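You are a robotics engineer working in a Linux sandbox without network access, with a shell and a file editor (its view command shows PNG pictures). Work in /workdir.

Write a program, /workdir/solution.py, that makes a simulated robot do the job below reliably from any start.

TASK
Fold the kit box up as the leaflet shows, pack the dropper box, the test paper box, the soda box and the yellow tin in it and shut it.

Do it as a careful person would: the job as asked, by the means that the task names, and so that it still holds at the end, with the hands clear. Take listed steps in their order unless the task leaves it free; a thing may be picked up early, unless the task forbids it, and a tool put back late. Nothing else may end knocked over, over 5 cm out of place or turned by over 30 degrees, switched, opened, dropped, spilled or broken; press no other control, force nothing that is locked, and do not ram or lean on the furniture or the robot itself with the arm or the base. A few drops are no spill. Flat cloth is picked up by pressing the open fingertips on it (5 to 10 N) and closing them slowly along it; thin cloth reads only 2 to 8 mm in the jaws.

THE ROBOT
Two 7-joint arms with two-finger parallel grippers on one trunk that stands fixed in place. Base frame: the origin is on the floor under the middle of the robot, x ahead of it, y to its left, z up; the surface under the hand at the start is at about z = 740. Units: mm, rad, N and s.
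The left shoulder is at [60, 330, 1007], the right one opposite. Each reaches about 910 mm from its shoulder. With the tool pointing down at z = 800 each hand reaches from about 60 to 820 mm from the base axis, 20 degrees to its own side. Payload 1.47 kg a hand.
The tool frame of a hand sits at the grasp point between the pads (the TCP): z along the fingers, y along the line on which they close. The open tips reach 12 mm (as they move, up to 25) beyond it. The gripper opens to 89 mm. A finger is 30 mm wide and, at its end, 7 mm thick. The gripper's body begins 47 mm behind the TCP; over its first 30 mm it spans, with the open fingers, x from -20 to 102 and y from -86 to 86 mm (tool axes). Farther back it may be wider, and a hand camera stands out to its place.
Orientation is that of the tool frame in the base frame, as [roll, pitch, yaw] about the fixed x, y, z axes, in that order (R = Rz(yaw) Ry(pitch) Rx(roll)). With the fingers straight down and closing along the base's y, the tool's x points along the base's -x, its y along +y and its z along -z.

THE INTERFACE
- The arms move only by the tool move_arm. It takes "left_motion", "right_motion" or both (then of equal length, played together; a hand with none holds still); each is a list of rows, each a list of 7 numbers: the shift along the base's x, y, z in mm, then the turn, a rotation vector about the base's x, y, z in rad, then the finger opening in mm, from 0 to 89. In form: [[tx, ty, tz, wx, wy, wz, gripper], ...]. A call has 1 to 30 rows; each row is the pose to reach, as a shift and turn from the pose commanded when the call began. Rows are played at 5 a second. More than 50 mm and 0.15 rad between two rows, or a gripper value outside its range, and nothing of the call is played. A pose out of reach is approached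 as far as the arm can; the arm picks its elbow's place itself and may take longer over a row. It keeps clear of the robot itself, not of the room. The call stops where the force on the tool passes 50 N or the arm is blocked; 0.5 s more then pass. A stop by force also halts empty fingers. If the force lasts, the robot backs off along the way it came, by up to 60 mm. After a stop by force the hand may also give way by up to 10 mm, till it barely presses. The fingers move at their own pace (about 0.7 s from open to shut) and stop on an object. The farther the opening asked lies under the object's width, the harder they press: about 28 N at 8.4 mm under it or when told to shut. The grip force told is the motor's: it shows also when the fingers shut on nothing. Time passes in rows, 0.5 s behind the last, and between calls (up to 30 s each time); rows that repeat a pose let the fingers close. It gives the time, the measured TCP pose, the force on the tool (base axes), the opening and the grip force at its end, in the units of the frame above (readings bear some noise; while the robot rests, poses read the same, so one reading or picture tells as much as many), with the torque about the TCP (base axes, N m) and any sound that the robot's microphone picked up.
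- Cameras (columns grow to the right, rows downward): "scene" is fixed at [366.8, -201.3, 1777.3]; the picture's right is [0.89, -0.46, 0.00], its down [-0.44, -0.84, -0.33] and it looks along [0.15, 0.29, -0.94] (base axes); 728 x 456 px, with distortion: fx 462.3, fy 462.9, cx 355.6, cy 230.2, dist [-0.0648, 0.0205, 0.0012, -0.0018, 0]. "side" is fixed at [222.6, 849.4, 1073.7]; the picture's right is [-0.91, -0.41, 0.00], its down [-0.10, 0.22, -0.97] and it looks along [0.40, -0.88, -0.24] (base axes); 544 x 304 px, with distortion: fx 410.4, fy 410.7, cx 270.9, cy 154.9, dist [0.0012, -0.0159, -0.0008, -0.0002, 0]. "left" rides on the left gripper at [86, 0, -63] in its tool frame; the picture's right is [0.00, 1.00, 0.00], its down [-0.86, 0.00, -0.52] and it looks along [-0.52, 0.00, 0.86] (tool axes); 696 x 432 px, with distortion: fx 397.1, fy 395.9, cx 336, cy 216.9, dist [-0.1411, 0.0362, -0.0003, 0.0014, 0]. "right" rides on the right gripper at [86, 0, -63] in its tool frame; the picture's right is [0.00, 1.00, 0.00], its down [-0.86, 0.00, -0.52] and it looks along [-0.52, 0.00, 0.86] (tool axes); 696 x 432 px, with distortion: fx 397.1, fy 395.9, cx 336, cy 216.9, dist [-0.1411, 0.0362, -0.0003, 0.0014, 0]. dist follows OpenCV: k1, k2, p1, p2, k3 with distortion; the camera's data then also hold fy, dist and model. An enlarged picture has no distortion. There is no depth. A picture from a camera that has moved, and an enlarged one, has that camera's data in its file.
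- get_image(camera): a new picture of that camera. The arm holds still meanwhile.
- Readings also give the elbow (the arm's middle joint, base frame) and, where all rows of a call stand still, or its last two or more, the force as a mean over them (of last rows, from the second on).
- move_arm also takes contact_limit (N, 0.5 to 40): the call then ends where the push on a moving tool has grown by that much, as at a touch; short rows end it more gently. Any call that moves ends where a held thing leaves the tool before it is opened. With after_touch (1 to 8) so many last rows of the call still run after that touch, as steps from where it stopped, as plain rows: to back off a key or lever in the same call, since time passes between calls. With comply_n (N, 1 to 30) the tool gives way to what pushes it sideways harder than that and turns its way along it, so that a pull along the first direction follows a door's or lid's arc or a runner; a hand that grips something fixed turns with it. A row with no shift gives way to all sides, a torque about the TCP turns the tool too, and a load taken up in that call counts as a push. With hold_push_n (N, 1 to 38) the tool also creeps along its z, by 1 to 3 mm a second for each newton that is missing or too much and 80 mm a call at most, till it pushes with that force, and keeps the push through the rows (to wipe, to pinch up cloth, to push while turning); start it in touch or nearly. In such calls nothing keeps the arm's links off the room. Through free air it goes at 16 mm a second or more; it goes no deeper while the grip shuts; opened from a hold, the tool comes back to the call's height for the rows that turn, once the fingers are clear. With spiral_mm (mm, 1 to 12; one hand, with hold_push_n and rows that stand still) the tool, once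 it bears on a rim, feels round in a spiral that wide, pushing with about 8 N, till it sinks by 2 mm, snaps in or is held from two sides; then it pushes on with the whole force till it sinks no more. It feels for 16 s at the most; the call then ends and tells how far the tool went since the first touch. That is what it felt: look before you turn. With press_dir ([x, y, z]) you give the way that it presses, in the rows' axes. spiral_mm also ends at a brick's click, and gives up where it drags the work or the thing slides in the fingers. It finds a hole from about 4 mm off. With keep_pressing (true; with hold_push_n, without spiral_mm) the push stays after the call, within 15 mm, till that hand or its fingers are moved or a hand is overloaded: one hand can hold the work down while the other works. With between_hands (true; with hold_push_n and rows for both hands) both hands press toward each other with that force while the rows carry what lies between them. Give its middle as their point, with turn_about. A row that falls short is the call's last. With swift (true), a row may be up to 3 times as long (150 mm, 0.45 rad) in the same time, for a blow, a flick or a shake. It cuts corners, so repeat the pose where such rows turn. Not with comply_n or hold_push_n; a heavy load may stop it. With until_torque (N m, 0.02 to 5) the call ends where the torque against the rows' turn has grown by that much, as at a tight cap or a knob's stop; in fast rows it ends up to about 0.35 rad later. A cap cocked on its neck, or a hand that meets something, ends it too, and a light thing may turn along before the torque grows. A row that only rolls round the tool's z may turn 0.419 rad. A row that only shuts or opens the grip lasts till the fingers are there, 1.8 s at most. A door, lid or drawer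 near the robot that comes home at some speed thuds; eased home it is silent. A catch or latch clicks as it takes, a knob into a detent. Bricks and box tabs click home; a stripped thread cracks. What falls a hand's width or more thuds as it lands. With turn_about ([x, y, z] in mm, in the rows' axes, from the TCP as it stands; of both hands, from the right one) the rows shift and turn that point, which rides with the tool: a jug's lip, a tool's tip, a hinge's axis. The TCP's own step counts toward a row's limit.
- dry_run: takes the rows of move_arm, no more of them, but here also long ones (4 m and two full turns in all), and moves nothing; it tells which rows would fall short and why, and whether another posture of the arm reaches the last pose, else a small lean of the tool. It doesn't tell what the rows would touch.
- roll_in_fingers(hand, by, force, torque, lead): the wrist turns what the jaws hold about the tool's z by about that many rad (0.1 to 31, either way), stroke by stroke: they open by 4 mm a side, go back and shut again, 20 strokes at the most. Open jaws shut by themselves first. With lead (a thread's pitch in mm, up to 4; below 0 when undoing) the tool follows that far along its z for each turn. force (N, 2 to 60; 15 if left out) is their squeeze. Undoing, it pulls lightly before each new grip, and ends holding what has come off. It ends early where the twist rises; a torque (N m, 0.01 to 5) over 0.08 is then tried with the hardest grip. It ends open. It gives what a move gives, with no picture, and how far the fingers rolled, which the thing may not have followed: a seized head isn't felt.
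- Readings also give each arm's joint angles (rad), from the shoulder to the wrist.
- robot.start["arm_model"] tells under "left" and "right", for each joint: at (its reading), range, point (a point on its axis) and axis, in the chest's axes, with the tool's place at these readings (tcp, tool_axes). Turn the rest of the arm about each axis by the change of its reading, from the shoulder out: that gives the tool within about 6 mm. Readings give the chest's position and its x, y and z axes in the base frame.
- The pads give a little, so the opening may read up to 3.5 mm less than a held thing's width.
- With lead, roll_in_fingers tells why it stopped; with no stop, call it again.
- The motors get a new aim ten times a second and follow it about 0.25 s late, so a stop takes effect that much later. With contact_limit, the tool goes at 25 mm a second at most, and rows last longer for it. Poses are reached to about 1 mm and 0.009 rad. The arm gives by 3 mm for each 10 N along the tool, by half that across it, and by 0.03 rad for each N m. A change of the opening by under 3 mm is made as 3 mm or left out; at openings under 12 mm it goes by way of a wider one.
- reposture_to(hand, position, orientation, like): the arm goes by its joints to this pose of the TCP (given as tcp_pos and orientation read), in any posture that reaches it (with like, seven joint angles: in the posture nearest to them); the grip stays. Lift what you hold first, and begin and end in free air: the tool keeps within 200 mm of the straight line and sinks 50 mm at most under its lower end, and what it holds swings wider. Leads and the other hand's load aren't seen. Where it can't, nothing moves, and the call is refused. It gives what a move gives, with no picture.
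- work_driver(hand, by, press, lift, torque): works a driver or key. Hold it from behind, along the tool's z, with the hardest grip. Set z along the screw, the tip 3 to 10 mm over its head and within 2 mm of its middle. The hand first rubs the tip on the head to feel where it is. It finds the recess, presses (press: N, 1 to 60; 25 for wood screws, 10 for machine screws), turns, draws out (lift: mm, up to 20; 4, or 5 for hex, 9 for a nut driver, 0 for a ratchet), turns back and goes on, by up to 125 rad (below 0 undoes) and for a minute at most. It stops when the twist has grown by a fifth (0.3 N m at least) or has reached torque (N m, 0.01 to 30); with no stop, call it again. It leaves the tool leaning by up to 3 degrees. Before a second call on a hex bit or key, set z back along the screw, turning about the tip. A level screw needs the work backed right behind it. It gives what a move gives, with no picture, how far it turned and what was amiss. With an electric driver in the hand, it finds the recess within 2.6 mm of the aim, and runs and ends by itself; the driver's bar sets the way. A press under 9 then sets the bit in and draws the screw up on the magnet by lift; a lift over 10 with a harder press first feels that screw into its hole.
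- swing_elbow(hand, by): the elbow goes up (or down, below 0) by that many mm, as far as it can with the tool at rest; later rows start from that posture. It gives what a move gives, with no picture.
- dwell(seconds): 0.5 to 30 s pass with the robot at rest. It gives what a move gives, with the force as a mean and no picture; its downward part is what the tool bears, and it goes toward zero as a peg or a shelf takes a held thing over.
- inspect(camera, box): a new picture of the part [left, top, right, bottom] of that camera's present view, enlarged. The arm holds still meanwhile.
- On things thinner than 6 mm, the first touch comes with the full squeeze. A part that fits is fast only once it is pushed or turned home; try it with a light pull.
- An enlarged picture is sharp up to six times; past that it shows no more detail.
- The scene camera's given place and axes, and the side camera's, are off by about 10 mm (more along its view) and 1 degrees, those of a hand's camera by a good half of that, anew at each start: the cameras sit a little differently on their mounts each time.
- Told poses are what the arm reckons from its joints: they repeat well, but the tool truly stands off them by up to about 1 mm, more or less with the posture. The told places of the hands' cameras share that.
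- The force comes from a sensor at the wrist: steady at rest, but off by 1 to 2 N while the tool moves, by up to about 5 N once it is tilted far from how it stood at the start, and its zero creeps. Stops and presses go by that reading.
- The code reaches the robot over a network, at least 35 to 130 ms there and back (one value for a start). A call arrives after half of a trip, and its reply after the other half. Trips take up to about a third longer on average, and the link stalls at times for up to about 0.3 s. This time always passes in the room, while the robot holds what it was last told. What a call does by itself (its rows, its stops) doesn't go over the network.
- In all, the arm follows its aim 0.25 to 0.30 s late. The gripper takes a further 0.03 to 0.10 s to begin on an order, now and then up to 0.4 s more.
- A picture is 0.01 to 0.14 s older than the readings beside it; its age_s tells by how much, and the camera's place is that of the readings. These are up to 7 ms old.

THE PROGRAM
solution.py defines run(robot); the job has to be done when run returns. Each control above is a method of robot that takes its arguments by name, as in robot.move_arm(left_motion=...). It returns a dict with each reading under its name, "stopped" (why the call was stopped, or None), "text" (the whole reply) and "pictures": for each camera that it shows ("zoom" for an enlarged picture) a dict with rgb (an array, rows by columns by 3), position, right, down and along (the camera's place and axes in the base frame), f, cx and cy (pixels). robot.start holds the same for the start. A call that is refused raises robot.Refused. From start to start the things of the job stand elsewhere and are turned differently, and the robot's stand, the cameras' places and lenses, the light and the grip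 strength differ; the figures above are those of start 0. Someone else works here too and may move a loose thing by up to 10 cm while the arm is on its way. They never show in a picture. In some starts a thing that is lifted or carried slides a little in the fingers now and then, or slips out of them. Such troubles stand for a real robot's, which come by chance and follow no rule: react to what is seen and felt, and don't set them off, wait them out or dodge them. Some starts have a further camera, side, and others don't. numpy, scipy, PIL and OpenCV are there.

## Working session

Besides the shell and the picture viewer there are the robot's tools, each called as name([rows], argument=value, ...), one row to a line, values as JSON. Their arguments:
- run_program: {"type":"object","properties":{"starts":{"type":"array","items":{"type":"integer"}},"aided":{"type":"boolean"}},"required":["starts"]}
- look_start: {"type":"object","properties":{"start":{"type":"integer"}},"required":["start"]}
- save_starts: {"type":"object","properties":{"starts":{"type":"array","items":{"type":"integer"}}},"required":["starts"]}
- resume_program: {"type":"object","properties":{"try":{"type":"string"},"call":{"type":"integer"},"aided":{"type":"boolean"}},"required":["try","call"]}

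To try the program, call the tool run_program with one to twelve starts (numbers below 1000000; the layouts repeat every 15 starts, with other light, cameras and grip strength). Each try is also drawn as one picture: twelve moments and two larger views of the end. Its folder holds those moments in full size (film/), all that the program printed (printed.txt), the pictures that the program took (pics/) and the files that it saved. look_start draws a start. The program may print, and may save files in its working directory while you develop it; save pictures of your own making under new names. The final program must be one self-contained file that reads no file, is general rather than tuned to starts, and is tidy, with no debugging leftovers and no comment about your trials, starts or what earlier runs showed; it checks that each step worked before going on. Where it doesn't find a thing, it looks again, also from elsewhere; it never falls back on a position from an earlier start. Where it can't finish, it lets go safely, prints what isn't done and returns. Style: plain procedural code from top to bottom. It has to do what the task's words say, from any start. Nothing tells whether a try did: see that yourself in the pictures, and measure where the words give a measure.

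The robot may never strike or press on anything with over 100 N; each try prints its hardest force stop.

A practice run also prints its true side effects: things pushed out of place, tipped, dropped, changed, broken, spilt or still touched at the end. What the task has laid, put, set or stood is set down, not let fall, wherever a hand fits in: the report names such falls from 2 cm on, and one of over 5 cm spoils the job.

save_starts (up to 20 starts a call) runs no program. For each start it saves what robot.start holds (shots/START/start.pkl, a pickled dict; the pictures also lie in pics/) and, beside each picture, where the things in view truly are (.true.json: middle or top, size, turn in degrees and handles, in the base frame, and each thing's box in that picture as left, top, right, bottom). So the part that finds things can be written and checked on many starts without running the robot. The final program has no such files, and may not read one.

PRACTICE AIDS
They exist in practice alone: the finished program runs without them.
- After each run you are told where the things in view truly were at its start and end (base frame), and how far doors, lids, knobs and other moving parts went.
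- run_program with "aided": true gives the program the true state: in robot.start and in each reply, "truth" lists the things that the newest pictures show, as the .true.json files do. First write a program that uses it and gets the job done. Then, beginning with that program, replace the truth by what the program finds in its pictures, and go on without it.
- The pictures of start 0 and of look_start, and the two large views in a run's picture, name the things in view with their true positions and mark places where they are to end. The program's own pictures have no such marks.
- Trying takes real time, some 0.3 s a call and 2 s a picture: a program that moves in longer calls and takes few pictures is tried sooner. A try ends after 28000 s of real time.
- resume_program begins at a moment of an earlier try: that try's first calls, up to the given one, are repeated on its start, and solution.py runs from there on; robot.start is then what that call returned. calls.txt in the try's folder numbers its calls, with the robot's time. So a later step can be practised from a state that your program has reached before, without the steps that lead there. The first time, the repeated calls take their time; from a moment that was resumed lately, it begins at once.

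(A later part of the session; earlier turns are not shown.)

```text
truly, parts that move: kit box right front ear turns from 90 (shut) to 0 (open) degrees: -0 at the start, -4.9 to 147.7 on the way, 89.6 at the end; kit box right side turns from 90 (shut) to 0 (open) degrees: 0 at the start, -0.1 to 136.9 on the way, 89.6 at the end; kit box right lid wing turns from 90 (shut) to 0 (open) degrees: 0 at the start, 0 to 152.8 on the way, 89.8 at the end; kit box front wall turns from 90 (shut) to 0 (open) degrees: -0 at the start, -0.1 to 90.6 on the way, 89.4 at the end; kit box right back ear turns from 90 (shut) to 0 (open) degrees: 0 at the start, -4.9 to 149.8 on the way, 89.4 at the end; kit box wall top turns from 90 (shut) to 0 (open) degrees: -0 at the start, -0.1 to 98 on the way, 91.7 at the end; kit box inner wall turns from 90 (shut) to 0 (open) degrees: 0 at the start, 0 to 112.5 on the way, 87.4 at the end; kit box lid flap turns from 90 (shut) to 0 (open) degrees: 0 at the start, -0.2 to 161.6 on the way, 85 at the end
   #522 MISREAD [ 5.   0.2 -0.2] back wa=88/88 lid=66/94
   #559 MISREAD [ 5.7 -0.4 -0.3] back wa=89/88 lid=67/94
   #596 MISREAD [ 5.9 -0.1  0.2] back wa=88/88 lid=66/94
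Not done: shutting the lid did not work.

start 6: the program ran to its end; ended at 1118 s after 530 calls; force stops 0; side effects: none; picture: runs/042_start6/film.png
truly, at the start (base frame, mm): kit box middle [619.0, 162.0, 741.0], turned 145.0 degrees; dropper box middle [557.0, -244.0, 750.0], turned -110.0 degrees; kit box inside top [618.0, 161.0, 743.0], turned 145.0 degrees; test paper box middle [541.0, 363.0, 749.0], turned -152.0 degrees; soda box middle [746.0, -143.0, 750.0], turned 113.0 degrees; yellow tin middle [727.0, 409.0, 749.0], turned -132.0 degrees; kit box lid flap middle [436.0, -96.0, 741.0], turned to 0.0 degrees (shut 90.0, open 0.0); kit box lid middle [494.0, -14.0, 741.0], turned to 0.0 degrees (shut 90.0, open 0.0); kit box left lid wing middle [570.0, -72.0, 741.0], turned to 0.0 degrees (shut 90.0, open 0.0); kit box right lid wing middle [414.0, 39.0, 741.0], turned to 0.0 degrees (shut 90.0, open 0.0); clothes peg middle [495.0, 606.0, 745.0], turned -70.0 degrees; kit box back wall middle [555.0, 72.0, 741.0], turned to -0.0 degrees (shut 90.0, open 0.0); kit box left back ear middle [642.0, 12.0, 741.0], turned to 0.0 degrees (shut 90.0, open 0.0); kit box right back ear middle [469.0, 134.0, 741.0], turned to 0.0 degrees (shut 90.0, open 0.0); peg pot middle [610.0, 591.0, 760.0], turned -90.0 degrees; silica gel tin middle [495.0, -461.0, 746.0], turned -90.0 degrees
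truly, at the end (base frame, mm): kit box middle [518.0, 81.0, 742.0], turned -175.0 degrees; dropper box middle [648.0, -245.0, 750.0], turned -135.0 degrees; kit box inside top [518.0, 79.0, 743.0], turned -175.0 degrees; test paper box middle [589.0, 426.0, 749.0], turned -153.0 degrees; soda box middle [746.0, -143.0, 750.0], turned 113.0 degrees; yellow tin middle [727.0, 409.0, 749.0], turned -132.0 degrees; silica gel tin middle [495.0, -461.0, 746.0], turned -90.0 degrees; small crucible middle [510.0, -541.0, 754.0], turned -90.0 degrees; crucible shelf middle [610.0, -461.0, 754.0], turned -20.0 degrees; clothes peg middle [495.0, 606.0, 745.0], turned -70.0 degrees; kit box lid flap middle [547.0, -235.0, 742.0], turned to 0.3 degrees (shut 90.0, open 0.0); kit box wall top middle [510.0, 164.0, 790.0], turned to 86.7 degrees (shut 90.0, open 0.0); peg pot middle [610.0, 591.0, 760.0], turned -90.0 degrees; kit box right front ear middle [458.0, 159.0, 766.0], turned to 89.6 degrees (shut 90.0, open 0.0); kit box front wall middle [510.0, 168.0, 766.0], turned to 89.4 degrees (shut 90.0, open 0.0); kit box inner wall middle [511.0, 161.0, 766.0], turned to 92.4 degrees (shut 90.0, open 0.0)
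truly, parts that move: kit box lid flap turns from 90 (shut) to 0 (open) degrees: 0 at the start, -0.1 to 0.3 on the way, 0.3 at the end; kit box lid turns from 90 (shut) to 0 (open) degrees: 0 at the start, -0.3 to 0.2 on the way, 0 at the end; kit box left lid wing turns from 90 (shut) to 0 (open) degrees: 0 at the start, 0 to 156.1 on the way, 91.8 at the end; kit box right lid wing turns from 90 (shut) to 0 (open) degrees: 0 at the start, -0.1 to 0.4 on the way, 0.2 at the end; kit box back wall turns from 90 (shut) to 0 (open) degrees: -0 at the start, -0.2 to 0.7 on the way, -0 at the end; kit box left back ear turns from 90 (shut) to 0 (open) degrees: 0 at the start, -1.3 to 146.6 on the way, 85.5 at the end; kit box right back ear turns from 90 (shut) to 0 (open) degrees: 0 at the start, -2.3 to 147.4 on the way, 86.5 at the end; kit box right side turns from 90 (shut) to 0 (open) degrees: 0 at the start, 0 to 135.6 on the way, 89 at the end
bringing the blank into reach: the test paper box is not in the jaws
   #256 MISREAD [-4.1  1.   0.3] front w=40/41 wall to=7/19
   #271 stopped: stopped in row 4 (left hand): the held thing left the tool; the commanded pose is now the  l[  0.6 -69.   43.5] F[-1.1  0.4  4.1] r[-0.3 36.2  8.7] F[-3.7  2.9 26.5]
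Not done: folding a wing did not work.

start 8: the program ran to its end; ended at 1108 s after 539 calls; force stops 0; side effects: none; picture: runs/042_start8/film.png
truly, at the start (base frame, mm): kit box middle [624.0, 86.0, 741.0], turned 173.0 degrees; dropper box middle [537.0, -294.0, 750.0], turned 165.0 degrees; kit box inside top [624.0, 85.0, 743.0], turned 173.0 degrees; test paper box middle [466.0, 352.0, 749.0], turned -124.0 degrees; soda box middle [634.0, -310.0, 750.0], turned 110.0 degrees; yellow tin middle [726.0, 359.0, 749.0], turned 151.0 degrees; kit box right lid wing middle [502.0, -119.0, 741.0], turned to 0.0 degrees (shut 90.0, open 0.0); kit box right front ear middle [534.0, 211.0, 741.0], turned to -0.0 degrees (shut 90.0, open 0.0); kit box lid flap middle [584.0, -228.0, 741.0], turned to 0.0 degrees (shut 90.0, open 0.0); kit box right side middle [520.0, 100.0, 741.0], turned to 0.0 degrees (shut 90.0, open 0.0); kit box lid middle [597.0, -128.0, 741.0], turned to 0.0 degrees (shut 90.0, open 0.0); kit box front wall middle [639.0, 196.0, 741.0], turned to -0.0 degrees (shut 90.0, open 0.0); kit box wall top middle [642.0, 223.0, 741.0], turned to -0.0 degrees (shut 90.0, open 0.0); kit box inner wall middle [645.0, 250.0, 741.0], turned to 0.0 degrees (shut 90.0, open 0.0); kit box right back ear middle [506.0, -9.0, 741.0], turned to 0.0 degrees (shut 90.0, open 0.0); kit box back wall middle [610.0, -23.0, 741.0], turned to -0.0 degrees (shut 90.0, open 0.0)
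truly, at the end (base frame, mm): kit box middle [530.0, 78.0, 741.0], turned 178.0 degrees; kit box inside top [530.0, 76.0, 743.0], turned 178.0 degrees; silica gel tin middle [495.0, -511.0, 746.0], turned -90.0 degrees; clothes peg middle [495.0, 556.0, 745.0], turned -70.0 degrees; small crucible middle [510.0, -591.0, 754.0], turned -90.0 degrees; crucible shelf middle [610.0, -511.0, 754.0], turned -20.0 degrees; peg pot middle [610.0, 541.0, 760.0], turned -90.0 degrees; kit box wall top middle [534.0, 161.0, 789.0], turned to 93.9 degrees (shut 90.0, open 0.0); small crucible middle [510.0, -661.0, 754.0], turned -90.0 degrees; kit box front wall middle [534.0, 164.0, 766.0], turned to 89.4 degrees (shut 90.0, open 0.0); kit box inner wall middle [533.0, 157.0, 765.0], turned to 85.3 degrees (shut 90.0, open 0.0); kit box lid flap middle [533.0, 153.0, 766.0], turned to 85.7 degrees (shut 90.0, open 0.0); desiccator bowl middle [660.0, -651.0, 770.0], turned -90.0 degrees; kit box right side middle [449.0, 81.0, 766.0], turned to 89.8 degrees (shut 90.0, open 0.0); kit box right lid wing middle [453.0, 76.0, 769.0], turned to 90.2 degrees (shut 90.0, open 0.0); desiccator lid middle [760.0, -521.0, 765.0], turned -90.0 degrees
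truly, parts that move: kit box right lid wing turns from 90 (shut) to 0 (open) degrees: 0 at the start, 0 to 153.4 on the way, 90.2 at the end; kit box right front ear turns from 90 (shut) to 0 (open) degrees: -0 at the start, -4.2 to 151.5 on the way, 89.6 at the end; kit box lid flap turns from 90 (shut) to 0 (open) degrees: 0 at the start, -0.1 to 162.8 on the way, 85.7 at the end; kit box right side turns from 90 (shut) to 0 (open) degrees: 0 at the start, 0 to 136.6 on the way, 89.8 at the end; kit box lid turns from 90 (shut) to 0 (open) degrees: 0 at the start, -0.9 to 94 on the way, 94 at the end; kit box front wall turns from 90 (shut) to 0 (open) degrees: -0 at the start, -0.2 to 90.6 on the way, 89.4 at the end; kit box wall top turns from 90 (shut) to 0 (open) degrees: -0 at the start, -0.1 to 98 on the way, 93.9 at the end; kit box inner wall turns from 90 (shut) to 0 (open) degrees: 0 at the start, 0 to 109.7 on the way, 85.3 at the end
   #240 stopped: stopped in row 5 (left hand): the held thing left the tool; the commanded pose is now the  l[ -0.7 -82.9  18.4] F[-1.2  1.4 -0.6] r[ 0.2 34.9  9.3] F[-2.7  1.9 25.9]
The kit box is folded, packed and shut.

start 10: the program ran to its end; ended at 321 s after 173 calls; force stops 0; side effects: none; picture: runs/042_start10/film.png
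truly, at the start (base frame, mm): kit box middle [631.0, 80.0, 741.0], turned 176.0 degrees; dropper box middle [567.0, -316.0, 750.0], turned 64.0 degrees; kit box inside top [630.0, 79.0, 743.0], turned 176.0 degrees; test paper box middle [649.0, 391.0, 749.0], turned -147.0 degrees; soda box middle [752.0, -283.0, 750.0], turned -51.0 degrees; yellow tin middle [791.0, 293.0, 749.0], turned -157.0 degrees; kit box inner wall middle [643.0, 245.0, 741.0], turned to 0.0 degrees (shut 90.0, open 0.0); kit box right front ear middle [534.0, 200.0, 741.0], turned to -0.0 degrees (shut 90.0, open 0.0); kit box wall top middle [641.0, 218.0, 741.0], turned to -0.0 degrees (shut 90.0, open 0.0); kit box right lid wing middle [519.0, -131.0, 741.0], turned to 0.0 degrees (shut 90.0, open 0.0); kit box front wall middle [639.0, 191.0, 741.0], turned to -0.0 degrees (shut 90.0, open 0.0); clothes peg middle [595.0, 506.0, 745.0], turned -70.0 degrees; peg pot middle [710.0, 491.0, 760.0], turned -90.0 degrees; kit box right back ear middle [517.0, -22.0, 741.0], turned to 0.0 degrees (shut 90.0, open 0.0); kit box lid flap middle [607.0, -236.0, 741.0], turned to 0.0 degrees (shut 90.0, open 0.0); kit box lid middle [614.0, -135.0, 741.0], turned to 0.0 degrees (shut 90.0, open 0.0)
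truly, at the end (base frame, mm): kit box middle [624.0, 75.0, 741.0], turned 179.0 degrees; dropper box middle [568.0, -316.0, 750.0], turned 0.0 degrees; kit box inside top [624.0, 73.0, 743.0], turned 179.0 degrees; test paper box middle [649.0, 391.0, 749.0], turned -147.0 degrees; soda box middle [752.0, -283.0, 750.0], turned -51.0 degrees; yellow tin middle [791.0, 293.0, 749.0], turned -157.0 degrees; clothes peg middle [595.0, 506.0, 745.0], turned -70.0 degrees; silica gel tin middle [595.0, -561.0, 746.0], turned -90.0 degrees; kit box right front ear middle [520.0, 188.0, 742.0], turned to -0.0 degrees (shut 90.0, open 0.0); kit box lid flap middle [621.0, -242.0, 741.0], turned to 0.0 degrees (shut 90.0, open 0.0); kit box inner wall middle [626.0, 240.0, 742.0], turned to 0.0 degrees (shut 90.0, open 0.0); peg pot middle [710.0, 491.0, 760.0], turned -90.0 degrees; kit box wall top middle [626.0, 213.0, 742.0], turned to -0.1 degrees (shut 90.0, open 0.0); kit box right lid wing middle [527.0, -144.0, 742.0], turned to 0.0 degrees (shut 90.0, open 0.0); kit box front wall middle [626.0, 186.0, 742.0], turned to 0.1 degrees (shut 90.0, open 0.0); crucible shelf middle [710.0, -561.0, 754.0], turned -20.0 degrees
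truly, parts that move: kit box inner wall turns from 90 (shut) to 0 (open) degrees: 0 at the start, 0 to 0.1 on the way, 0 at the end; kit box right front ear turns from 90 (shut) to 0 (open) degrees: -0 at the start, -0 to -0 on the way, -0 at the end; kit box wall top turns from 90 (shut) to 0 (open) degrees: -0 at the start, -0.1 to -0 on the way, -0.1 at the end; kit box right lid wing turns from 90 (shut) to 0 (open) degrees: 0 at the start, 0 to 0 on the way, 0 at the end; kit box front wall turns from 90 (shut) to 0 (open) degrees: -0 at the start, -0 to 0.3 on the way, 0.1 at the end; kit box right back ear turns from 90 (shut) to 0 (open) degrees: 0 at the start, 0 to 0.2 on the way, 0.2 at the end; kit box lid flap turns from 90 (shut) to 0 (open) degrees: 0 at the start, -0.1 to 0 on the way, 0 at the end; kit box lid turns from 90 (shut) to 0 (open) degrees: 0 at the start, -0.2 to 0 on the way, -0 at the end
folding a side: the finger lands on something beside the card
folding a side: the finger lands on something beside the card
folding a side: the finger lands on something beside the card
folding a side: the finger lands on something beside the card
folding a side: the finger lands on something beside the card
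folding a side: the finger lands on something beside the card
Not done: folding a side did not work.

start 11: the program crashed; ended at 1119 s after 551 calls; force stops 0; side effects: kit soda is still touched; picture: runs/042_start11/film.png
truly, at the start (base frame, mm): kit box middle [658.0, 4.0, 741.0], turned 168.0 degrees; dropper box middle [502.0, -376.0, 750.0], turned -86.0 degrees; kit box inside top [657.0, 3.0, 743.0], turned 168.0 degrees; test paper box middle [544.0, 243.0, 749.0], turned 103.0 degrees; soda box middle [774.0, -345.0, 750.0], turned 92.0 degrees; yellow tin middle [759.0, 277.0, 749.0], turned -109.0 degrees; kit box right front ear middle [578.0, 136.0, 741.0], turned to -0.0 degrees (shut 90.0, open 0.0); kit box right lid wing middle [518.0, -191.0, 741.0], turned to 0.0 degrees (shut 90.0, open 0.0); kit box right back ear middle [532.0, -82.0, 741.0], turned to 0.0 degrees (shut 90.0, open 0.0); kit box right side middle [554.0, 26.0, 741.0], turned to 0.0 degrees (shut 90.0, open 0.0); kit box lid middle [613.0, -207.0, 741.0], turned to 0.0 degrees (shut 90.0, open 0.0); kit box lid flap middle [592.0, -306.0, 741.0], turned to 0.0 degrees (shut 90.0, open 0.0); kit box wall top middle [686.0, 139.0, 741.0], turned to -0.0 degrees (shut 90.0, open 0.0); kit box inner wall middle [692.0, 166.0, 741.0], turned to 0.0 degrees (shut 90.0, open 0.0); kit box front wall middle [681.0, 113.0, 741.0], turned to -0.0 degrees (shut 90.0, open 0.0); kit box back wall middle [635.0, -104.0, 741.0], turned to -0.0 degrees (shut 90.0, open 0.0)
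truly, at the end (base frame, mm): kit box middle [568.0, 76.0, 741.0], turned -176.0 degrees; dropper box middle [545.0, 38.0, 753.0], turned -176.0 degrees; kit box inside top [568.0, 74.0, 743.0], turned -176.0 degrees; test paper box middle [533.0, 94.0, 752.0], turned -177.0 degrees; soda box middle [708.0, 4.0, 812.0], turned 14.0 degrees; yellow tin middle [614.0, 42.0, 752.0], turned -105.0 degrees; kit box left back ear middle [628.0, -5.0, 766.0], turned to 85.9 degrees (shut 90.0, open 0.0); kit box left lid wing middle [656.0, -97.0, 840.0], turned to 92.1 degrees (shut 90.0, open 0.0); kit box left side middle [649.0, 82.0, 766.0], turned to 89.5 degrees (shut 90.0, open 0.0); kit box back wall middle [575.0, -29.0, 757.0], turned to 39.3 degrees (shut 90.0, open 0.0); kit box lid middle [581.0, -111.0, 823.0], turned to -0.4 degrees (shut 90.0, open 0.0); kit box right back ear middle [519.0, -13.0, 766.0], turned to 86.4 degrees (shut 90.0, open 0.0); kit box wall top middle [562.0, 159.0, 789.0], turned to 92.9 degrees (shut 90.0, open 0.0); kit box inner wall middle [562.0, 155.0, 765.0], turned to 86.3 degrees (shut 90.0, open 0.0); kit box lid flap middle [585.0, -175.0, 894.0], turned to 49.9 degrees (shut 90.0, open 0.0); kit box front wall middle [561.0, 163.0, 766.0], turned to 89.4 degrees (shut 90.0, open 0.0)
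truly, parts that move: kit box right front ear turns from 90 (shut) to 0 (open) degrees: -0 at the start, -4.8 to 149.3 on the way, 89.7 at the end; kit box right lid wing turns from 90 (shut) to 0 (open) degrees: 0 at the start, 0 to 153.5 on the way, 90.7 at the end; kit box right back ear turns from 90 (shut) to 0 (open) degrees: 0 at the start, -4.8 to 146.9 on the way, 86.4 at the end; kit box right side turns from 90 (shut) to 0 (open) degrees: 0 at the start, 0 to 136.8 on the way, 89.5 at the end; kit box lid turns from 90 (shut) to 0 (open) degrees: 0 at the start, -0.5 to 11.9 on the way, -0.4 at the end; kit box lid flap turns from 90 (shut) to 0 (open) degrees: 0 at the start, -0.1 to 163.1 on the way, 49.9 at the end; kit box wall top turns from 90 (shut) to 0 (open) degrees: -0 at the start, -0.1 to 97.7 on the way, 92.9 at the end; kit box inner wall turns from 90 (shut) to 0 (open) degrees: 0 at the start, -0.2 to 109 on the way, 86.3 at the end
   #248 stopped: stopped in row 4 (left hand): the held thing left the tool; the commanded pose is now the  l[  0.  -70.7  42.2] F[-1.2 -2.1  2.6] r[-2.7 33.   9.2] F[-4.4  1.9 26.1]
Traceback (most recent call last):
  File "solution.py", line 1432, in run
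    persist('packing', pack, rounds=16)
    ~~~~~~~^^^^^^^^^^^^^^^^^^^^^^^^^^^^
  File "solution.py", line 1405, in persist
    if step(*details):
       ~~~~^^^^^^^^^^
  File "solution.py", line 1301, in pack
    put(in_base(A(*SLOTS[name], 0), S['pose'])[:2], S['pose'][2], 3)
    ~~~^^^^^^^^^^^^^^^^^^^^^^^^^^^^^^^^^^^^^^^^^^^^^^^^^^^^^^^^^^^^^
  File "solution.py", line 926, in put
    touched = move({hand: [pose(grip['low'] - 4, along)]}, step=2.5, contact_limit=4)
  File "solution.py", line 156, in move
    note(S['robot'].move_arm(**motion, **options))
         ~~~~~~~~~~~~~~~~~~~^^^^^^^^^^^^^^^^^^^^^
  File "solution.py", line 1458, in f
    r=getattr(s.r,k)(**kw); D.n+=1; D.note(r); return r
Refused: row 1 steps farther than a row can; nothing moved

start 14: the program ran to its end; ended at 927 s after 455 calls; force stops 0; side effects: none; picture: runs/042_start14/film.png
truly, at the start (base frame, mm): kit box middle [604.0, -87.0, 741.0], turned -157.0 degrees; dropper box middle [485.0, -305.0, 750.0], turned -64.0 degrees; kit box inside top [605.0, -89.0, 743.0], turned -157.0 degrees; test paper box middle [683.0, 257.0, 749.0], turned -74.0 degrees; soda box middle [525.0, -402.0, 750.0], turned -53.0 degrees; yellow tin middle [736.0, 138.0, 749.0], turned -19.0 degrees; kit box right back ear middle [550.0, -230.0, 741.0], turned to 0.0 degrees (shut 90.0, open 0.0); kit box right side middle [507.0, -129.0, 741.0], turned to 0.0 degrees (shut 90.0, open 0.0); kit box right lid wing middle [602.0, -327.0, 741.0], turned to 0.0 degrees (shut 90.0, open 0.0); kit box inner wall middle [540.0, 65.0, 741.0], turned to 0.0 degrees (shut 90.0, open 0.0); kit box wall top middle [550.0, 40.0, 741.0], turned to -0.0 degrees (shut 90.0, open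 0.0); kit box right front ear middle [463.0, -25.0, 741.0], turned to -0.0 degrees (shut 90.0, open 0.0); kit box front wall middle [561.0, 15.0, 741.0], turned to -0.0 degrees (shut 90.0, open 0.0); kit box back wall middle [647.0, -189.0, 741.0], turned to -0.0 degrees (shut 90.0, open 0.0); kit box lid middle [689.0, -286.0, 741.0], turned to 0.0 degrees (shut 90.0, open 0.0); kit box left front ear middle [657.0, 57.0, 741.0], turned to -0.0 degrees (shut 90.0, open 0.0)
truly, at the end (base frame, mm): kit box middle [520.0, 82.0, 742.0], turned -177.0 degrees; dropper box middle [464.0, -341.0, 750.0], turned 0.0 degrees; kit box inside top [520.0, 80.0, 743.0], turned -177.0 degrees; test paper box middle [683.0, 257.0, 749.0], turned -74.0 degrees; soda box middle [525.0, -402.0, 750.0], turned -53.0 degrees; yellow tin middle [736.0, 138.0, 749.0], turned -19.0 degrees; clothes peg middle [495.0, 456.0, 745.0], turned -70.0 degrees; peg pot middle [610.0, 441.0, 760.0], turned -90.0 degrees; silica gel tin middle [495.0, -611.0, 746.0], turned -90.0 degrees; kit box lid flap middle [535.0, -235.0, 742.0], turned to 0.3 degrees (shut 90.0, open 0.0); kit box wall top middle [516.0, 165.0, 790.0], turned to 85.6 degrees (shut 90.0, open 0.0); kit box front wall middle [516.0, 168.0, 766.0], turned to 89.4 degrees (shut 90.0, open 0.0); kit box inner wall middle [516.0, 161.0, 766.0], turned to 93.5 degrees (shut 90.0, open 0.0); crucible shelf middle [610.0, -611.0, 754.0], turned -20.0 degrees; kit box left front ear middle [569.0, 167.0, 766.0], turned to 89.6 degrees (shut 90.0, open 0.0); small crucible middle [510.0, -691.0, 754.0], turned -90.0 degrees
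truly, parts that move: kit box right back ear turns from 90 (shut) to 0 (open) degrees: 0 at the start, -6.3 to 146.2 on the way, 85.6 at the end; kit box right side turns from 90 (shut) to 0 (open) degrees: 0 at the start, 0 to 137.6 on the way, 89 at the end; kit box right lid wing turns from 90 (shut) to 0 (open) degrees: 0 at the start, 0 to 0.4 on the way, 0.3 at the end; kit box inner wall turns from 90 (shut) to 0 (open) degrees: 0 at the start, -0.4 to 110.2 on the way, 93.5 at the end; kit box wall top turns from 90 (shut) to 0 (open) degrees: -0 at the start, -0 to 98.2 on the way, 85.6 at the end; kit box right front ear turns from 90 (shut) to 0 (open) degrees: -0 at the start, -6.4 to 149.2 on the way, 89.6 at the end; kit box front wall turns from 90 (shut) to 0 (open) degrees: -0 at the start, -0.1 to 90.7 on the way, 89.4 at the end; kit box back wall turns from 90 (shut) to 0 (open) degrees: -0 at the start, -0.2 to 1.6 on the way, -0 at the end
   #249 stopped: stopped in row 4 (left hand): the held thing left the tool; the commanded pose is now the  l[ -0.4 -71.7  42.4] F[ 0.7 -1.6  3.7] r[ 2.7 33.4  8.2] F[-4.6  2.2 26.3]
Not done: folding a wing did not work.

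start 16: the program ran to its end; ended at 1187 s after 617 calls; force stops 0; side effects: none; picture: runs/042_start16/film.png
truly, at the start (base frame, mm): kit box middle [567.0, 30.0, 741.0], turned -21.0 degrees; dropper box middle [487.0, -230.0, 750.0], turned 58.0 degrees; kit box inside top [568.0, 32.0, 743.0], turned -21.0 degrees; test paper box middle [530.0, 385.0, 749.0], turned -45.0 degrees; soda box middle [735.0, -245.0, 750.0], turned 71.0 degrees; yellow tin middle [730.0, 427.0, 749.0], turned 12.0 degrees; kit box inner wall middle [507.0, -123.0, 741.0], turned to 0.0 degrees (shut 90.0, open 0.0); kit box wall top middle [517.0, -98.0, 741.0], turned to -0.0 degrees (shut 90.0, open 0.0); kit box front wall middle [527.0, -73.0, 741.0], turned to -0.0 degrees (shut 90.0, open 0.0); kit box left front ear middle [428.0, -36.0, 741.0], turned to -0.0 degrees (shut 90.0, open 0.0); kit box right front ear middle [624.0, -113.0, 741.0], turned to -0.0 degrees (shut 90.0, open 0.0); kit box left side middle [469.0, 69.0, 741.0], turned to 0.0 degrees (shut 90.0, open 0.0); kit box right side middle [665.0, -8.0, 741.0], turned to 0.0 degrees (shut 90.0, open 0.0); kit box left back ear middle [509.0, 172.0, 741.0], turned to 0.0 degrees (shut 90.0, open 0.0); kit box back wall middle [608.0, 134.0, 741.0], turned to -0.0 degrees (shut 90.0, open 0.0); kit box left lid wing middle [558.0, 270.0, 741.0], turned to 0.0 degrees (shut 90.0, open 0.0)
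truly, at the end (base frame, mm): kit box middle [525.0, -75.0, 741.0], turned 1.0 degrees; dropper box middle [499.0, -39.0, 753.0], turned 1.0 degrees; kit box inside top [525.0, -74.0, 743.0], turned 1.0 degrees; test paper box middle [492.0, -98.0, 752.0], turned 1.0 degrees; yellow tin middle [570.0, -35.0, 752.0], turned 12.0 degrees; silica gel tin middle [495.0, -461.0, 746.0], turned -90.0 degrees; small crucible middle [510.0, -541.0, 754.0], turned -90.0 degrees; crucible shelf middle [610.0, -461.0, 754.0], turned -20.0 degrees; small crucible middle [510.0, -611.0, 754.0], turned -90.0 degrees; peg pot middle [610.0, 591.0, 760.0], turned -90.0 degrees; kit box wall top middle [526.0, -159.0, 790.0], turned to 90.4 degrees (shut 90.0, open 0.0); kit box left front ear middle [474.0, -159.0, 766.0], turned to 89.6 degrees (shut 90.0, open 0.0); kit box front wall middle [526.0, -162.0, 766.0], turned to 89.4 degrees (shut 90.0, open 0.0); kit box inner wall middle [526.0, -155.0, 766.0], turned to 88.7 degrees (shut 90.0, open 0.0); kit box lid flap middle [526.0, -150.0, 764.0], turned to 85.0 degrees (shut 90.0, open 0.0); desiccator bowl middle [660.0, -601.0, 770.0], turned -90.0 degrees
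truly, parts that move: kit box inner wall turns from 90 (shut) to 0 (open) degrees: 0 at the start, 0 to 110.3 on the way, 88.7 at the end; kit box wall top turns from 90 (shut) to 0 (open) degrees: -0 at the start, -0 to 97.8 on the way, 90.4 at the end; kit box front wall turns from 90 (shut) to 0 (open) degrees: -0 at the start, -0.1 to 90.6 on the way, 89.4 at the end; kit box left front ear turns from 90 (shut) to 0 (open) degrees: -0 at the start, -2.9 to 151.2 on the way, 89.6 at the end; kit box right front ear turns from 90 (shut) to 0 (open) degrees: -0 at the start, -3 to 145 on the way, 89.6 at the end; kit box left side turns from 90 (shut) to 0 (open) degrees: 0 at the start, 0 to 135.9 on the way, 89.6 at the end; kit box right side turns from 90 (shut) to 0 (open) degrees: 0 at the start, 0 to 135.9 on the way, 89.6 at the end; kit box left back ear turns from 90 (shut) to 0 (open) degrees: 0 at the start, -2.8 to 149.2 on the way, 89.4 at the end
   #458 MISREAD [0.4 4.1 0.1]
Not done: shutting the lid did not work.

start 17: the program ran to its end; ended at 908 s after 438 calls; force stops 0; side effects: none; picture: runs/042_start17/film.png
truly, at the start (base frame, mm): kit box middle [500.0, 9.0, 741.0], turned 153.0 degrees; dropper box middle [622.0, -401.0, 750.0], turned -53.0 degrees; kit box inside top [499.0, 8.0, 743.0], turned 153.0 degrees; test paper box middle [538.0, 276.0, 749.0], turned 130.0 degrees; soda box middle [670.0, -293.0, 750.0], turned 52.0 degrees; yellow tin middle [722.0, 227.0, 749.0], turned -89.0 degrees; kit box right front ear middle [456.0, 157.0, 741.0], turned to -0.0 degrees (shut 90.0, open 0.0); kit box right side middle [405.0, 57.0, 741.0], turned to 0.0 degrees (shut 90.0, open 0.0); kit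 box lid middle [403.0, -184.0, 741.0], turned to -0.0 degrees (shut 90.0, open 0.0); kit box front wall middle [550.0, 108.0, 741.0], turned to -0.0 degrees (shut 90.0, open 0.0); kit box wall top middle [562.0, 133.0, 741.0], turned to -0.0 degrees (shut 90.0, open 0.0); kit box back wall middle [450.0, -90.0, 741.0], turned to -0.0 degrees (shut 90.0, open 0.0); kit box left lid wing middle [486.0, -230.0, 741.0], turned to 0.0 degrees (shut 90.0, open 0.0); kit box inner wall middle [574.0, 157.0, 741.0], turned to -0.0 degrees (shut 90.0, open 0.0); kit box left back ear middle [544.0, -137.0, 741.0], turned to 0.0 degrees (shut 90.0, open 0.0); kit box right lid wing middle [316.0, -144.0, 741.0], turned to 0.0 degrees (shut 90.0, open 0.0)
truly, at the end (base frame, mm): kit box middle [468.0, 29.0, 742.0], turned -177.0 degrees; dropper box middle [622.0, -401.0, 750.0], turned -53.0 degrees; kit box inside top [468.0, 27.0, 743.0], turned -177.0 degrees; test paper box middle [538.0, 276.0, 749.0], turned 130.0 degrees; soda box middle [670.0, -293.0, 750.0], turned 52.0 degrees; yellow tin middle [722.0, 227.0, 749.0], turned -89.0 degrees; clothes peg middle [445.0, 456.0, 745.0], turned -70.0 degrees; peg pot middle [560.0, 441.0, 760.0], turned -90.0 degrees; kit box lid flap middle [486.0, -288.0, 742.0], turned to 0.1 degrees (shut 90.0, open 0.0); silica gel tin middle [445.0, -611.0, 746.0], turned -90.0 degrees; crucible shelf middle [560.0, -611.0, 754.0], turned -20.0 degrees; kit box right lid wing middle [385.0, -196.0, 742.0], turned to 0.2 degrees (shut 90.0, open 0.0); kit box lid middle [480.0, -187.0, 741.0], turned to 0.0 degrees (shut 90.0, open 0.0); kit box left lid wing middle [557.0, -186.0, 760.0], turned to 90.7 degrees (shut 90.0,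 open 0.0); kit box wall top middle [463.0, 112.0, 790.0], turned to 81.3 degrees (shut 90.0, open 0.0); kit box front wall middle [463.0, 116.0, 766.0], turned to 89.5 degrees (shut 90.0, open 0.0)
truly, parts that move: kit box right front ear turns from 90 (shut) to 0 (open) degrees: -0 at the start, -5.1 to 148.9 on the way, 89.6 at the end; kit box right side turns from 90 (shut) to 0 (open) degrees: 0 at the start, 0 to 137 on the way, 88.8 at the end; kit box lid turns from 90 (shut) to 0 (open) degrees: -0 at the start, -0.3 to 0.2 on the way, 0 at the end; kit box front wall turns from 90 (shut) to 0 (open) degrees: -0 at the start, -0.2 to 91.6 on the way, 89.5 at the end; kit box wall top turns from 90 (shut) to 0 (open) degrees: -0 at the start, -0.1 to 91.3 on the way, 81.3 at the end; kit box back wall turns from 90 (shut) to 0 (open) degrees: -0 at the start, -0.1 to 0.3 on the way, -0 at the end; kit box left lid wing turns from 90 (shut) to 0 (open) degrees: 0 at the start, 0 to 154 on the way, 90.7 at the end; kit box inner wall turns from 90 (shut) to 0 (open) degrees: -0 at the start, -0 to 111.1 on the way, 97.7 at the end
Not done: folding a wing did not work.

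start 22: the program ran to its end; ended at 1293 s after 628 calls; force stops 0; side effects: none; picture: runs/042_start22/film.png
truly, at the start (base frame, mm): kit box middle [517.0, 14.0, 741.0], turned 151.0 degrees; dropper box middle [414.0, -420.0, 750.0], turned -123.0 degrees; kit box inside top [516.0, 12.0, 743.0], turned 151.0 degrees; test paper box middle [444.0, 376.0, 749.0], turned 136.0 degrees; soda box middle [505.0, -324.0, 750.0], turned -35.0 degrees; yellow tin middle [542.0, 292.0, 749.0], turned -56.0 degrees; kit box right front ear middle [478.0, 163.0, 741.0], turned to -0.0 degrees (shut 90.0, open 0.0); kit box right side middle [424.0, 64.0, 741.0], turned to 0.0 degrees (shut 90.0, open 0.0); kit box front wall middle [570.0, 111.0, 741.0], turned to -0.0 degrees (shut 90.0, open 0.0); kit box lid middle [414.0, -176.0, 741.0], turned to -0.0 degrees (shut 90.0, open 0.0); kit box lid flap middle [365.0, -265.0, 741.0], turned to 0.0 degrees (shut 90.0, open 0.0); kit box wall top middle [583.0, 135.0, 741.0], turned to -0.0 degrees (shut 90.0, open 0.0); kit box left lid wing middle [496.0, -225.0, 741.0], turned to 0.0 degrees (shut 90.0, open 0.0); kit box inner wall middle [596.0, 159.0, 741.0], turned to 0.0 degrees (shut 90.0, open 0.0); kit box right lid wing middle [328.0, -133.0, 741.0], turned to 0.0 degrees (shut 90.0, open 0.0); kit box right back ear middle [372.0, -33.0, 741.0], turned to 0.0 degrees (shut 90.0, open 0.0)
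truly, at the end (base frame, mm): kit box middle [473.0, 55.0, 741.0], turned -179.0 degrees; kit box inside top [473.0, 54.0, 743.0], turned -179.0 degrees; clothes peg middle [445.0, 506.0, 745.0], turned -70.0 degrees; peg pot middle [560.0, 491.0, 760.0], turned -90.0 degrees; silica gel tin middle [445.0, -561.0, 746.0], turned -90.0 degrees; crucible shelf middle [560.0, -561.0, 754.0], turned -20.0 degrees; small crucible middle [460.0, -641.0, 754.0], turned -90.0 degrees; kit box wall top middle [471.0, 139.0, 789.0], turned to 91.7 degrees (shut 90.0, open 0.0); kit box front wall middle [471.0, 142.0, 766.0], turned to 89.4 degrees (shut 90.0, open 0.0); kit box inner wall middle [471.0, 135.0, 766.0], turned to 87.5 degrees (shut 90.0, open 0.0); kit box lid flap middle [471.0, 130.0, 765.0], turned to 85.3 degrees (shut 90.0, open 0.0); small crucible middle [460.0, -711.0, 754.0], turned -90.0 degrees; desiccator lid middle [710.0, -571.0, 765.0], turned -90.0 degrees; desiccator bowl middle [610.0, -701.0, 770.0], turned -90.0 degrees; kit box lid middle [473.0, 48.0, 787.0], turned to 94.4 degrees (shut 90.0, open 0.0); kit box right side middle [391.0, 53.0, 766.0], turned to 89.5 degrees (shut 90.0, open 0.0)
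truly, parts that move: kit box right front ear turns from 90 (shut) to 0 (open) degrees: -0 at the start, -8.3 to 150.5 on the way, 89.6 at the end; kit box right side turns from 90 (shut) to 0 (open) degrees: 0 at the start, -0.1 to 138.5 on the way, 89.5 at the end; kit box front wall turns from 90 (shut) to 0 (open) degrees: -0 at the start, -0.1 to 90.6 on the way, 89.4 at the end; kit box lid turns from 90 (shut) to 0 (open) degrees: -0 at the start, -0.6 to 94.4 on the way, 94.4 at the end; kit box lid flap turns from 90 (shut) to 0 (open) degrees: 0 at the start, -0.1 to 160.8 on the way, 85.3 at the end; kit box wall top turns from 90 (shut) to 0 (open) degrees: -0 at the start, -0.1 to 97.7 on the way, 91.7 at the end; kit box left lid wing turns from 90 (shut) to 0 (open) degrees: 0 at the start, 0 to 151.8 on the way, 88.8 at the end; kit box inner wall turns from 90 (shut) to 0 (open) degrees: 0 at the start, 0 to 109.1 on the way, 87.5 at the end
   #272 stopped: stopped in row 5 (left hand): the held thing left the tool; the commanded pose is now the  l[  1.2 -75.7  18.8] F[0.1 1.1 2.4] r[ 0.5 37.6  8.5] F[-3.8  1.5 25.2]
   #273 stopped: stopped in row 2 (left hand): the held thing left the tool; the commanded pose is now the  l[  1.4 -77.5  17.8] F[-0.3 -0.   2.7] r[ 0.5 37.6  8.5] F[-3.9  1.6 25.7]
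   #303 stopped: stopped in row 5 (left hand): the held thing left the tool; the commanded pose is now the  l[  0.  -78.3  14.6] F[0.9 0.8 0.9] r[ 0.7 37.3  8.5] F[-3.3  1.  26.8]
   #307 stopped: stopped in row 4 (left hand): the held thing left the tool; the commanded pose is now the  l[  0.5 -80.1  16.5] F[-0.6  2.2 -1.3] r[ 0.7 37.2  8.5] F[-3.2  1.  27.2]
   #311 stopped: stopped in row 5 (left hand): the held thing left the tool; the commanded pose is now the  l[ -0.8 -81.7  17.8] F[ 0.   0.  -0.5] r[ 0.7 37.   8.5] F[-3.1  0.2 26.7]
   #446 MISREAD [ 1.5 -4.4  0.2] back wa=40/39
The kit box is folded, packed and shut.

start 27: the program ran to its end; ended at 1292 s after 640 calls; force stops 0; side effects: none; picture: runs/042_start27/film.png
truly, at the start (base frame, mm): kit box middle [600.0, 23.0, 741.0], turned 19.0 degrees; dropper box middle [656.0, -242.0, 750.0], turned 168.0 degrees; kit box inside top [600.0, 24.0, 743.0], turned 19.0 degrees; test paper box middle [609.0, 367.0, 749.0], turned -87.0 degrees; soda box middle [738.0, -269.0, 750.0], turned -97.0 degrees; yellow tin middle [766.0, 243.0, 749.0], turned -81.0 degrees; kit box left lid wing middle [439.0, 200.0, 741.0], turned to 0.0 degrees (shut 90.0, open 0.0); kit box left back ear middle [465.0, 93.0, 741.0], turned to 0.0 degrees (shut 90.0, open 0.0); kit box lid middle [531.0, 227.0, 741.0], turned to -0.0 degrees (shut 90.0, open 0.0); kit box back wall middle [565.0, 128.0, 741.0], turned to -0.0 degrees (shut 90.0, open 0.0); kit box left front ear middle [536.0, -118.0, 741.0], turned to -0.0 degrees (shut 90.0, open 0.0); kit box lid flap middle [499.0, 323.0, 741.0], turned to 0.0 degrees (shut 90.0, open 0.0); kit box left side middle [500.0, -11.0, 741.0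], turned to 0.0 degrees (shut 90.0, open 0.0); kit box right lid wing middle [620.0, 261.0, 741.0], turned to 0.0 degrees (shut 90.0, open 0.0); kit box right back ear middle [665.0, 161.0, 741.0], turned to 0.0 degrees (shut 90.0, open 0.0); kit box front wall middle [636.0, -82.0, 741.0], turned to -0.0 degrees (shut 90.0, open 0.0)
truly, at the end (base frame, mm): kit box middle [574.0, -81.0, 741.0], turned 0.0 degrees; dropper box middle [549.0, -46.0, 753.0], turned -180.0 degrees; kit box inside top [574.0, -79.0, 743.0], turned 0.0 degrees; test paper box middle [542.0, -103.0, 752.0], turned 0.0 degrees; soda box middle [607.0, -102.0, 753.0], turned -179.0 degrees; yellow tin middle [619.0, -42.0, 752.0], turned -81.0 degrees; clothes peg middle [545.0, 506.0, 745.0], turned -70.0 degrees; silica gel tin middle [545.0, -561.0, 746.0], turned -90.0 degrees; peg pot middle [660.0, 491.0, 760.0], turned -90.0 degrees; small crucible middle [560.0, -641.0, 754.0], turned -90.0 degrees; kit box left front ear middle [522.0, -164.0, 766.0], turned to 89.6 degrees (shut 90.0, open 0.0); kit box wall top middle [574.0, -164.0, 789.0], turned to 91.1 degrees (shut 90.0, open 0.0); crucible shelf middle [660.0, -561.0, 754.0], turned -20.0 degrees; kit box front wall middle [574.0, -168.0, 766.0], turned to 89.4 degrees (shut 90.0, open 0.0); kit box inner wall middle [574.0, -160.0, 766.0], turned to 88.1 degrees (shut 90.0, open 0.0); kit box lid flap middle [574.0, -156.0, 765.0], turned to 85.3 degrees (shut 90.0, open 0.0)
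truly, parts that move: kit box left lid wing turns from 90 (shut) to 0 (open) degrees: 0 at the start, 0 to 152.1 on the way, 89.4 at the end; kit box left back ear turns from 90 (shut) to 0 (open) degrees: 0 at the start, -5.5 to 144.2 on the way, 89.4 at the end; kit box lid turns from 90 (shut) to 0 (open) degrees: -0 at the start, -0.3 to 94.3 on the way, 94.3 at the end; kit box back wall turns from 90 (shut) to 0 (open) degrees: -0 at the start, -0.2 to 90.5 on the way, 87.5 at the end; kit box left front ear turns from 90 (shut) to 0 (open) degrees: -0 at the start, -5.5 to 148.2 on the way, 89.6 at the end; kit box lid flap turns from 90 (shut) to 0 (open) degrees: 0 at the start, -0.1 to 160.8 on the way, 85.3 at the end; kit box left side turns from 90 (shut) to 0 (open) degrees: 0 at the start, 0 to 137.2 on the way, 89.5 at the end; kit box right lid wing turns from 90 (shut) to 0 (open) degrees: 0 at the start, 0 to 153.9 on the way, 90 at the end
Not done: shutting the lid did not work.
```

```bash
cd /workdir
for s in 6 14 17; do echo "--- $s"; grep -v SHORT runs/042_start$s/log.txt | sed -n '/== 11/,$p' | cut -c1-150 | head -24; done; echo; grep -v SHORT runs/042_start10/log.txt | cut -c1-170 | head -40
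```

```text
--- 6
== 11 #366 t=809 folding a wing ('wing', 1)
   #370 [519.9  81.8 184.2] sc733 1s | err [ 0.1 -0.3 -0. ] wall to=86 inner w=92 side+=89 side-=89
   hold lid l[  1.7 176.9   9.4] F[-7.1 -7.2 27.8] w0.0
   #378 [521.9  79.2 184.2] sc666 3s wing+=0 | err [ 0.2 -0.8 -0. ] 
   lift 0.8 [35.1  1.6] [26.8 22.2] [18.3 31.4] [9.3 2.4 4.1]
   further r[ 56.8 246.9  40.8] F[7.3 2.9 9.1] w54.8
   #389 lifted [523.9  80.1 182.9] wing+=35
   over r[ 22.7 244.6  16.3] F[0.6 0.2 4.1] w52.8
   #398 [523.7  79.2 183. ] sc594 2s wing+=92 | err [-0.6 -0.9  0.1] wing+=92
== 12 #398 t=863 folding a wing ('wing', -1)
   #402 [524.1  79.2 182.8] sc598 2s wing-=-1 | err [-0.2 -0.9 -0. ] 
   lift 0.5 [43.7  0.4] [29.  20.1] [14.6 24.5] [-0.1  0.7 -0.3]
   further r[-51.9 245.2  32.8] F[-0.1  0.5 -0.3] w52.4
   #413 lifted [524.2  80.1 182.9] 
   over r[-28.7 244.8  20.1] F[-0.2  0.4 -0.3] w51.6
   #422 [524.1  79.2 182.8] sc603 2s wing-=0 | err [ 0.2 -1.  -0. ] 
   lift 0.4 [43.7  0.4] [28.8 19.9] [14.6 24.4] [-0.3  0.7 -0.3]
   further r[-52.5 245.3  32.8] F[-0.1  0.6 -0.4] w52.4
   #433 lifted [523.6  80.1 182.8] 
   over r[-29.2 245.   20. ] F[-0.   0.5 -0.4] w51.6
   #442 [523.5  79.6 182.8] sc606 2s wing-=0 | err [-0.1 -0.5  0. ] 
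   lift 0.8 [36.6  2.8] [20.8 19.4] [ 6.6 23.8] [-0.2  0.8 -0.5]
   further r[-44.2 244.6  31.6] F[-0.3  0.5 -0.6] w52.0
   #453 lifted [523.4  80.1 182.8] 
--- 14
== 11 #291 t=622 folding a wing ('wing', 1)
   #295 [521.4  81.3 181.5] sc648 1s | err [ 0.1 -0.8  0.1] wall to=85 inner w=93
   hold lid l[  2.9 176.5   9.3] F[-7.9 -6.  27.4] w0.0
   #303 [524.   79.3 181.7] sc593 3s wing+=-2 | err [-0.5 -0.5  0.2] 
   lift 0.1 [35.9  0.7] [21.9 17.5] [ 0.2 16. ] [-0.1  0.3 -0.1]
   further r[ 37.  244.7  22.3] F[-0.   0.4 -0.1] w51.6
   #314 lifted [526.7  79.8 180.1] wing+=7
   over r[ 22.9 244.9  17.1] F[1.5 0.7 4.5] w52.0
   #323 [527.   78.9 180.1] sc535 3s wing+=91 | err [-0.4 -0.8  0.2] wing+=89
== 12 #323 t=676 folding a wing ('wing', -1)
   #327 [527.4  78.9 179.9] sc559 2s wing-=-2 | err [ 0.  -0.8  0. ] 
   lift -3.3 [38.5 -4.7] [28.5 16.1] [14.2 20.9] [-0.2  0.4 -0.4]
   further r[-52.1 245.2  28.9] F[-0.1  0.4 -0.5] w52.0
   #338 lifted [526.2  80.3 180.7] 
   over r[-26.6 244.7  20.1] F[ 0.   0.6 -0.5] w52.0
   #347 [525.   79.9 181.7] sc560 2s wing-=-2 | err [ 0.7 -1.3 -0.1] 
   lift 0.1 [42.2 -0.4] [26.  19.6] [12.2 23.4] [-0.   0.3 -0.5]
   further r[-50.7 244.9  31.8] F[-0.1  0.3 -0.7] w51.6
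   #358 lifted [524.3  81.1 181.7] 
   over r[-29.4 244.9  19.9] F[ 0.3  0.5 -0.6] w51.6
   #367 [522.6  79.5 182.6] sc570 2s wing-=-2 | err [-0.2 -1.   0.1] 
   lift 0.1 [44.3 -0.8] [29.  19.1] [15.  23.7] [-0.   0.4 -0.5]
   further r[-53.  244.7  31.9] F[ 0.1  0.3 -0.5] w52.0
   #378 lifted [522.3  80.5 182.6] 
--- 17
== 11 #274 t=598 folding a wing ('wing', 1)
   #278 [466.8  28.8 183.8] sc711 1s | err [-0.2 -1.9 -0.1] wall to=81 inner w=97
   hold lid l[  1.6 178.    9. ] F[-3.9 -6.5 26.8] w0.0
   #286 [468.   26.4 184. ] sc668 2s wing+=0 | err [-0.4 -1.6  0.2] 
   lift 1.1 [36.5  1.1] [22.1 18.8] [ 0.4 17.3] [0.1 0.3 0. ]
   further r[ 36.4 245.1  22.6] F[0.3 0.2 0. ] w52.0
   #297 lifted [469.9  27.8 182.7] wing+=8
   over r[ 23.7 245.   17.1] F[2.2 0.3 4.1] w52.7
   #306 [469.2  26.  182.9] sc594 2s wing+=91 | err [-1.  -1.8  0.3] wing+=90
== 12 #306 t=651 folding a wing ('wing', -1)
   #310 [469.2  26.4 182.9] sc609 2s wing-=-1 | err [-1.1 -1.4  0.3] 
   lift -0.5 [43.9 -1.1] [26.4 18.6] [12.5 22.1] [0.1 0.  0.3]
   further r[-49.5 244.6  30.6] F[0.1 0.3 0.4] w52.0
   #321 lifted [470.2  27.8 182.6] 
   over r[-29.2 245.7  19.5] F[ 0.5 -0.3  0.1] w52.0
   #330 [469.2  26.  182.9] sc612 2s wing-=-1 | err [-1.  -1.8  0.3] 
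   lift -1.6 [43.8 -3. ] [27.3 17.6] [13.1 21.5] [ 0.4  0.3 -0.1]
   further r[-50.5 245.4  29.7] F[ 0.2 -0.1  0. ] w52.0
   #341 lifted [469.9  27.8 182.7] 
   over r[-29.4 244.2  20.5] F[ 0.5  0.1 -0.3] w52.0
   #350 [469.2  26.  182.9] sc603 3s wing-=-1 | err [-0.5 -1.6  0.2] 
   lift -0.2 [43.5 -0.7] [25.8 19.4] [12.4 22.9] [0.5 0.1 0. ]
   further r[-48.9 245.1  31.4] F[0.1 0.3 0. ] w52.4
   #361 lifted [469.7  27.6 182.7] 

== 1 #0 t=0 survey
   survey 0 0.58 0.98 [-3.4  6.6 -2.6  0.4 -0.1  0.2] [ 3.2  4.7 -9.9  0.5  0.4  0.3]
   survey 1 0.64 0.98 [-3.4  6.7 -2.6  0.4 -0.1  0.2] [ 3.2  4.5 -9.8  0.6  0.3  0.3]
== 2 #6 t=20 bringing the blank into reach [611.  73. 180.]
   stock 705 [630.6  80.  175.8] [630.6  80.5 175.6]
   arrange [630.6  80.  175.8] [611.  73. 180.]
   see dropper box right 64 0.93 [ 568.  -315.1] err [1.  0.9] 0
   grip dropper box 29.4 6.0 [0. 0.] 3.2
   park dropper box [   6.7  568.  -316.     0. ]
   route 50 [-33. 400.]
   put dropper box True [-33.1 400.    5. ] 6.0 29.4
   stock 706 [630.4  80.1 175.8] [630.6  80.5 175.6]
   arrange [630.4  80.1 175.8] [611.  73. 180.]
   stock 673 [614.8  71.6 179.5] [614.6  72.2 179.4]
   arrange [614.8  71.6 179.5] [611.  73. 180.]
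== 3 #38 t=101 folding a side ('side', 1)
   #42 [614.8  74.  179.5] sc447 1s | err [0.2 2.  0. ] 
   hold floor rear r[ 4.2 33.2  9.1] F[-7.2  3.5 26.3] w0.0
   #50 [618.8  75.6 179.5] sc406 4s side+=-1 | err [0.3 1.9 0.1] 
folding a side: the finger lands on something beside the card
   #63 [617.2  74.2 179.6] sc429 2s | err [1.  2.1 0.4] 
   hold floor rear r[ 3.8 34.4  9.4] F[-8.6  4.3 26.6] w0.0
   #71 [620.6  75.8 179.5] sc406 3s side+=-1 | err [0.4 1.9 0.2] 
folding a side: the finger lands on something beside the card
   #84 [618.6  74.8 179.5] sc436 1s | err [0.9 2.2 0.2] 
   hold floor rear r[ 4.4 32.8  8.9] F[-7.3  3.5 27.2] w0.0
   #92 [622.6  76.  179.7] sc407 6s side+=-2 | err [0.9 1.6 0.3] 
folding a side: the finger lands on something beside the card
   #105 [620.6  75.  179.5] sc441 3s | err [1.  1.9 0.1] 
   hold floor rear r[ 4.3 32.9  9.4] F[-9.1  4.4 28. ] w0.0
   #113 [624.6  76.6 179.7] sc412 5s side+=-2 | err [0.5 1.4 0.3] 
folding a side: the finger lands on something beside the card
   #126 [622.6  75.6 179.7] sc442 2s | err [1.4 2.  0.4] 
   hold floor rear r[ 3.2 33.6  9.2] F[-8.5  4.1 25.9] w0.0
   #134 [625.6  76.8 179.5] sc405 4s side+=-2 | err [0.4 1.3 0.1] 
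folding a side: the finger lands on something beside the card
   #147 [624.4  76.  179.7] sc441 1s | err [1.2 1.9 0.4] 
   hold floor rear r[ 3.8 33.4  9.3] F[-8.4  4.2 25.8] w0.0
   #155 [627.8  78.  179.6] sc413 4s side+=-2 | err [0.6 1.8 0.3] 
folding a side: the finger lands on something beside the card
```

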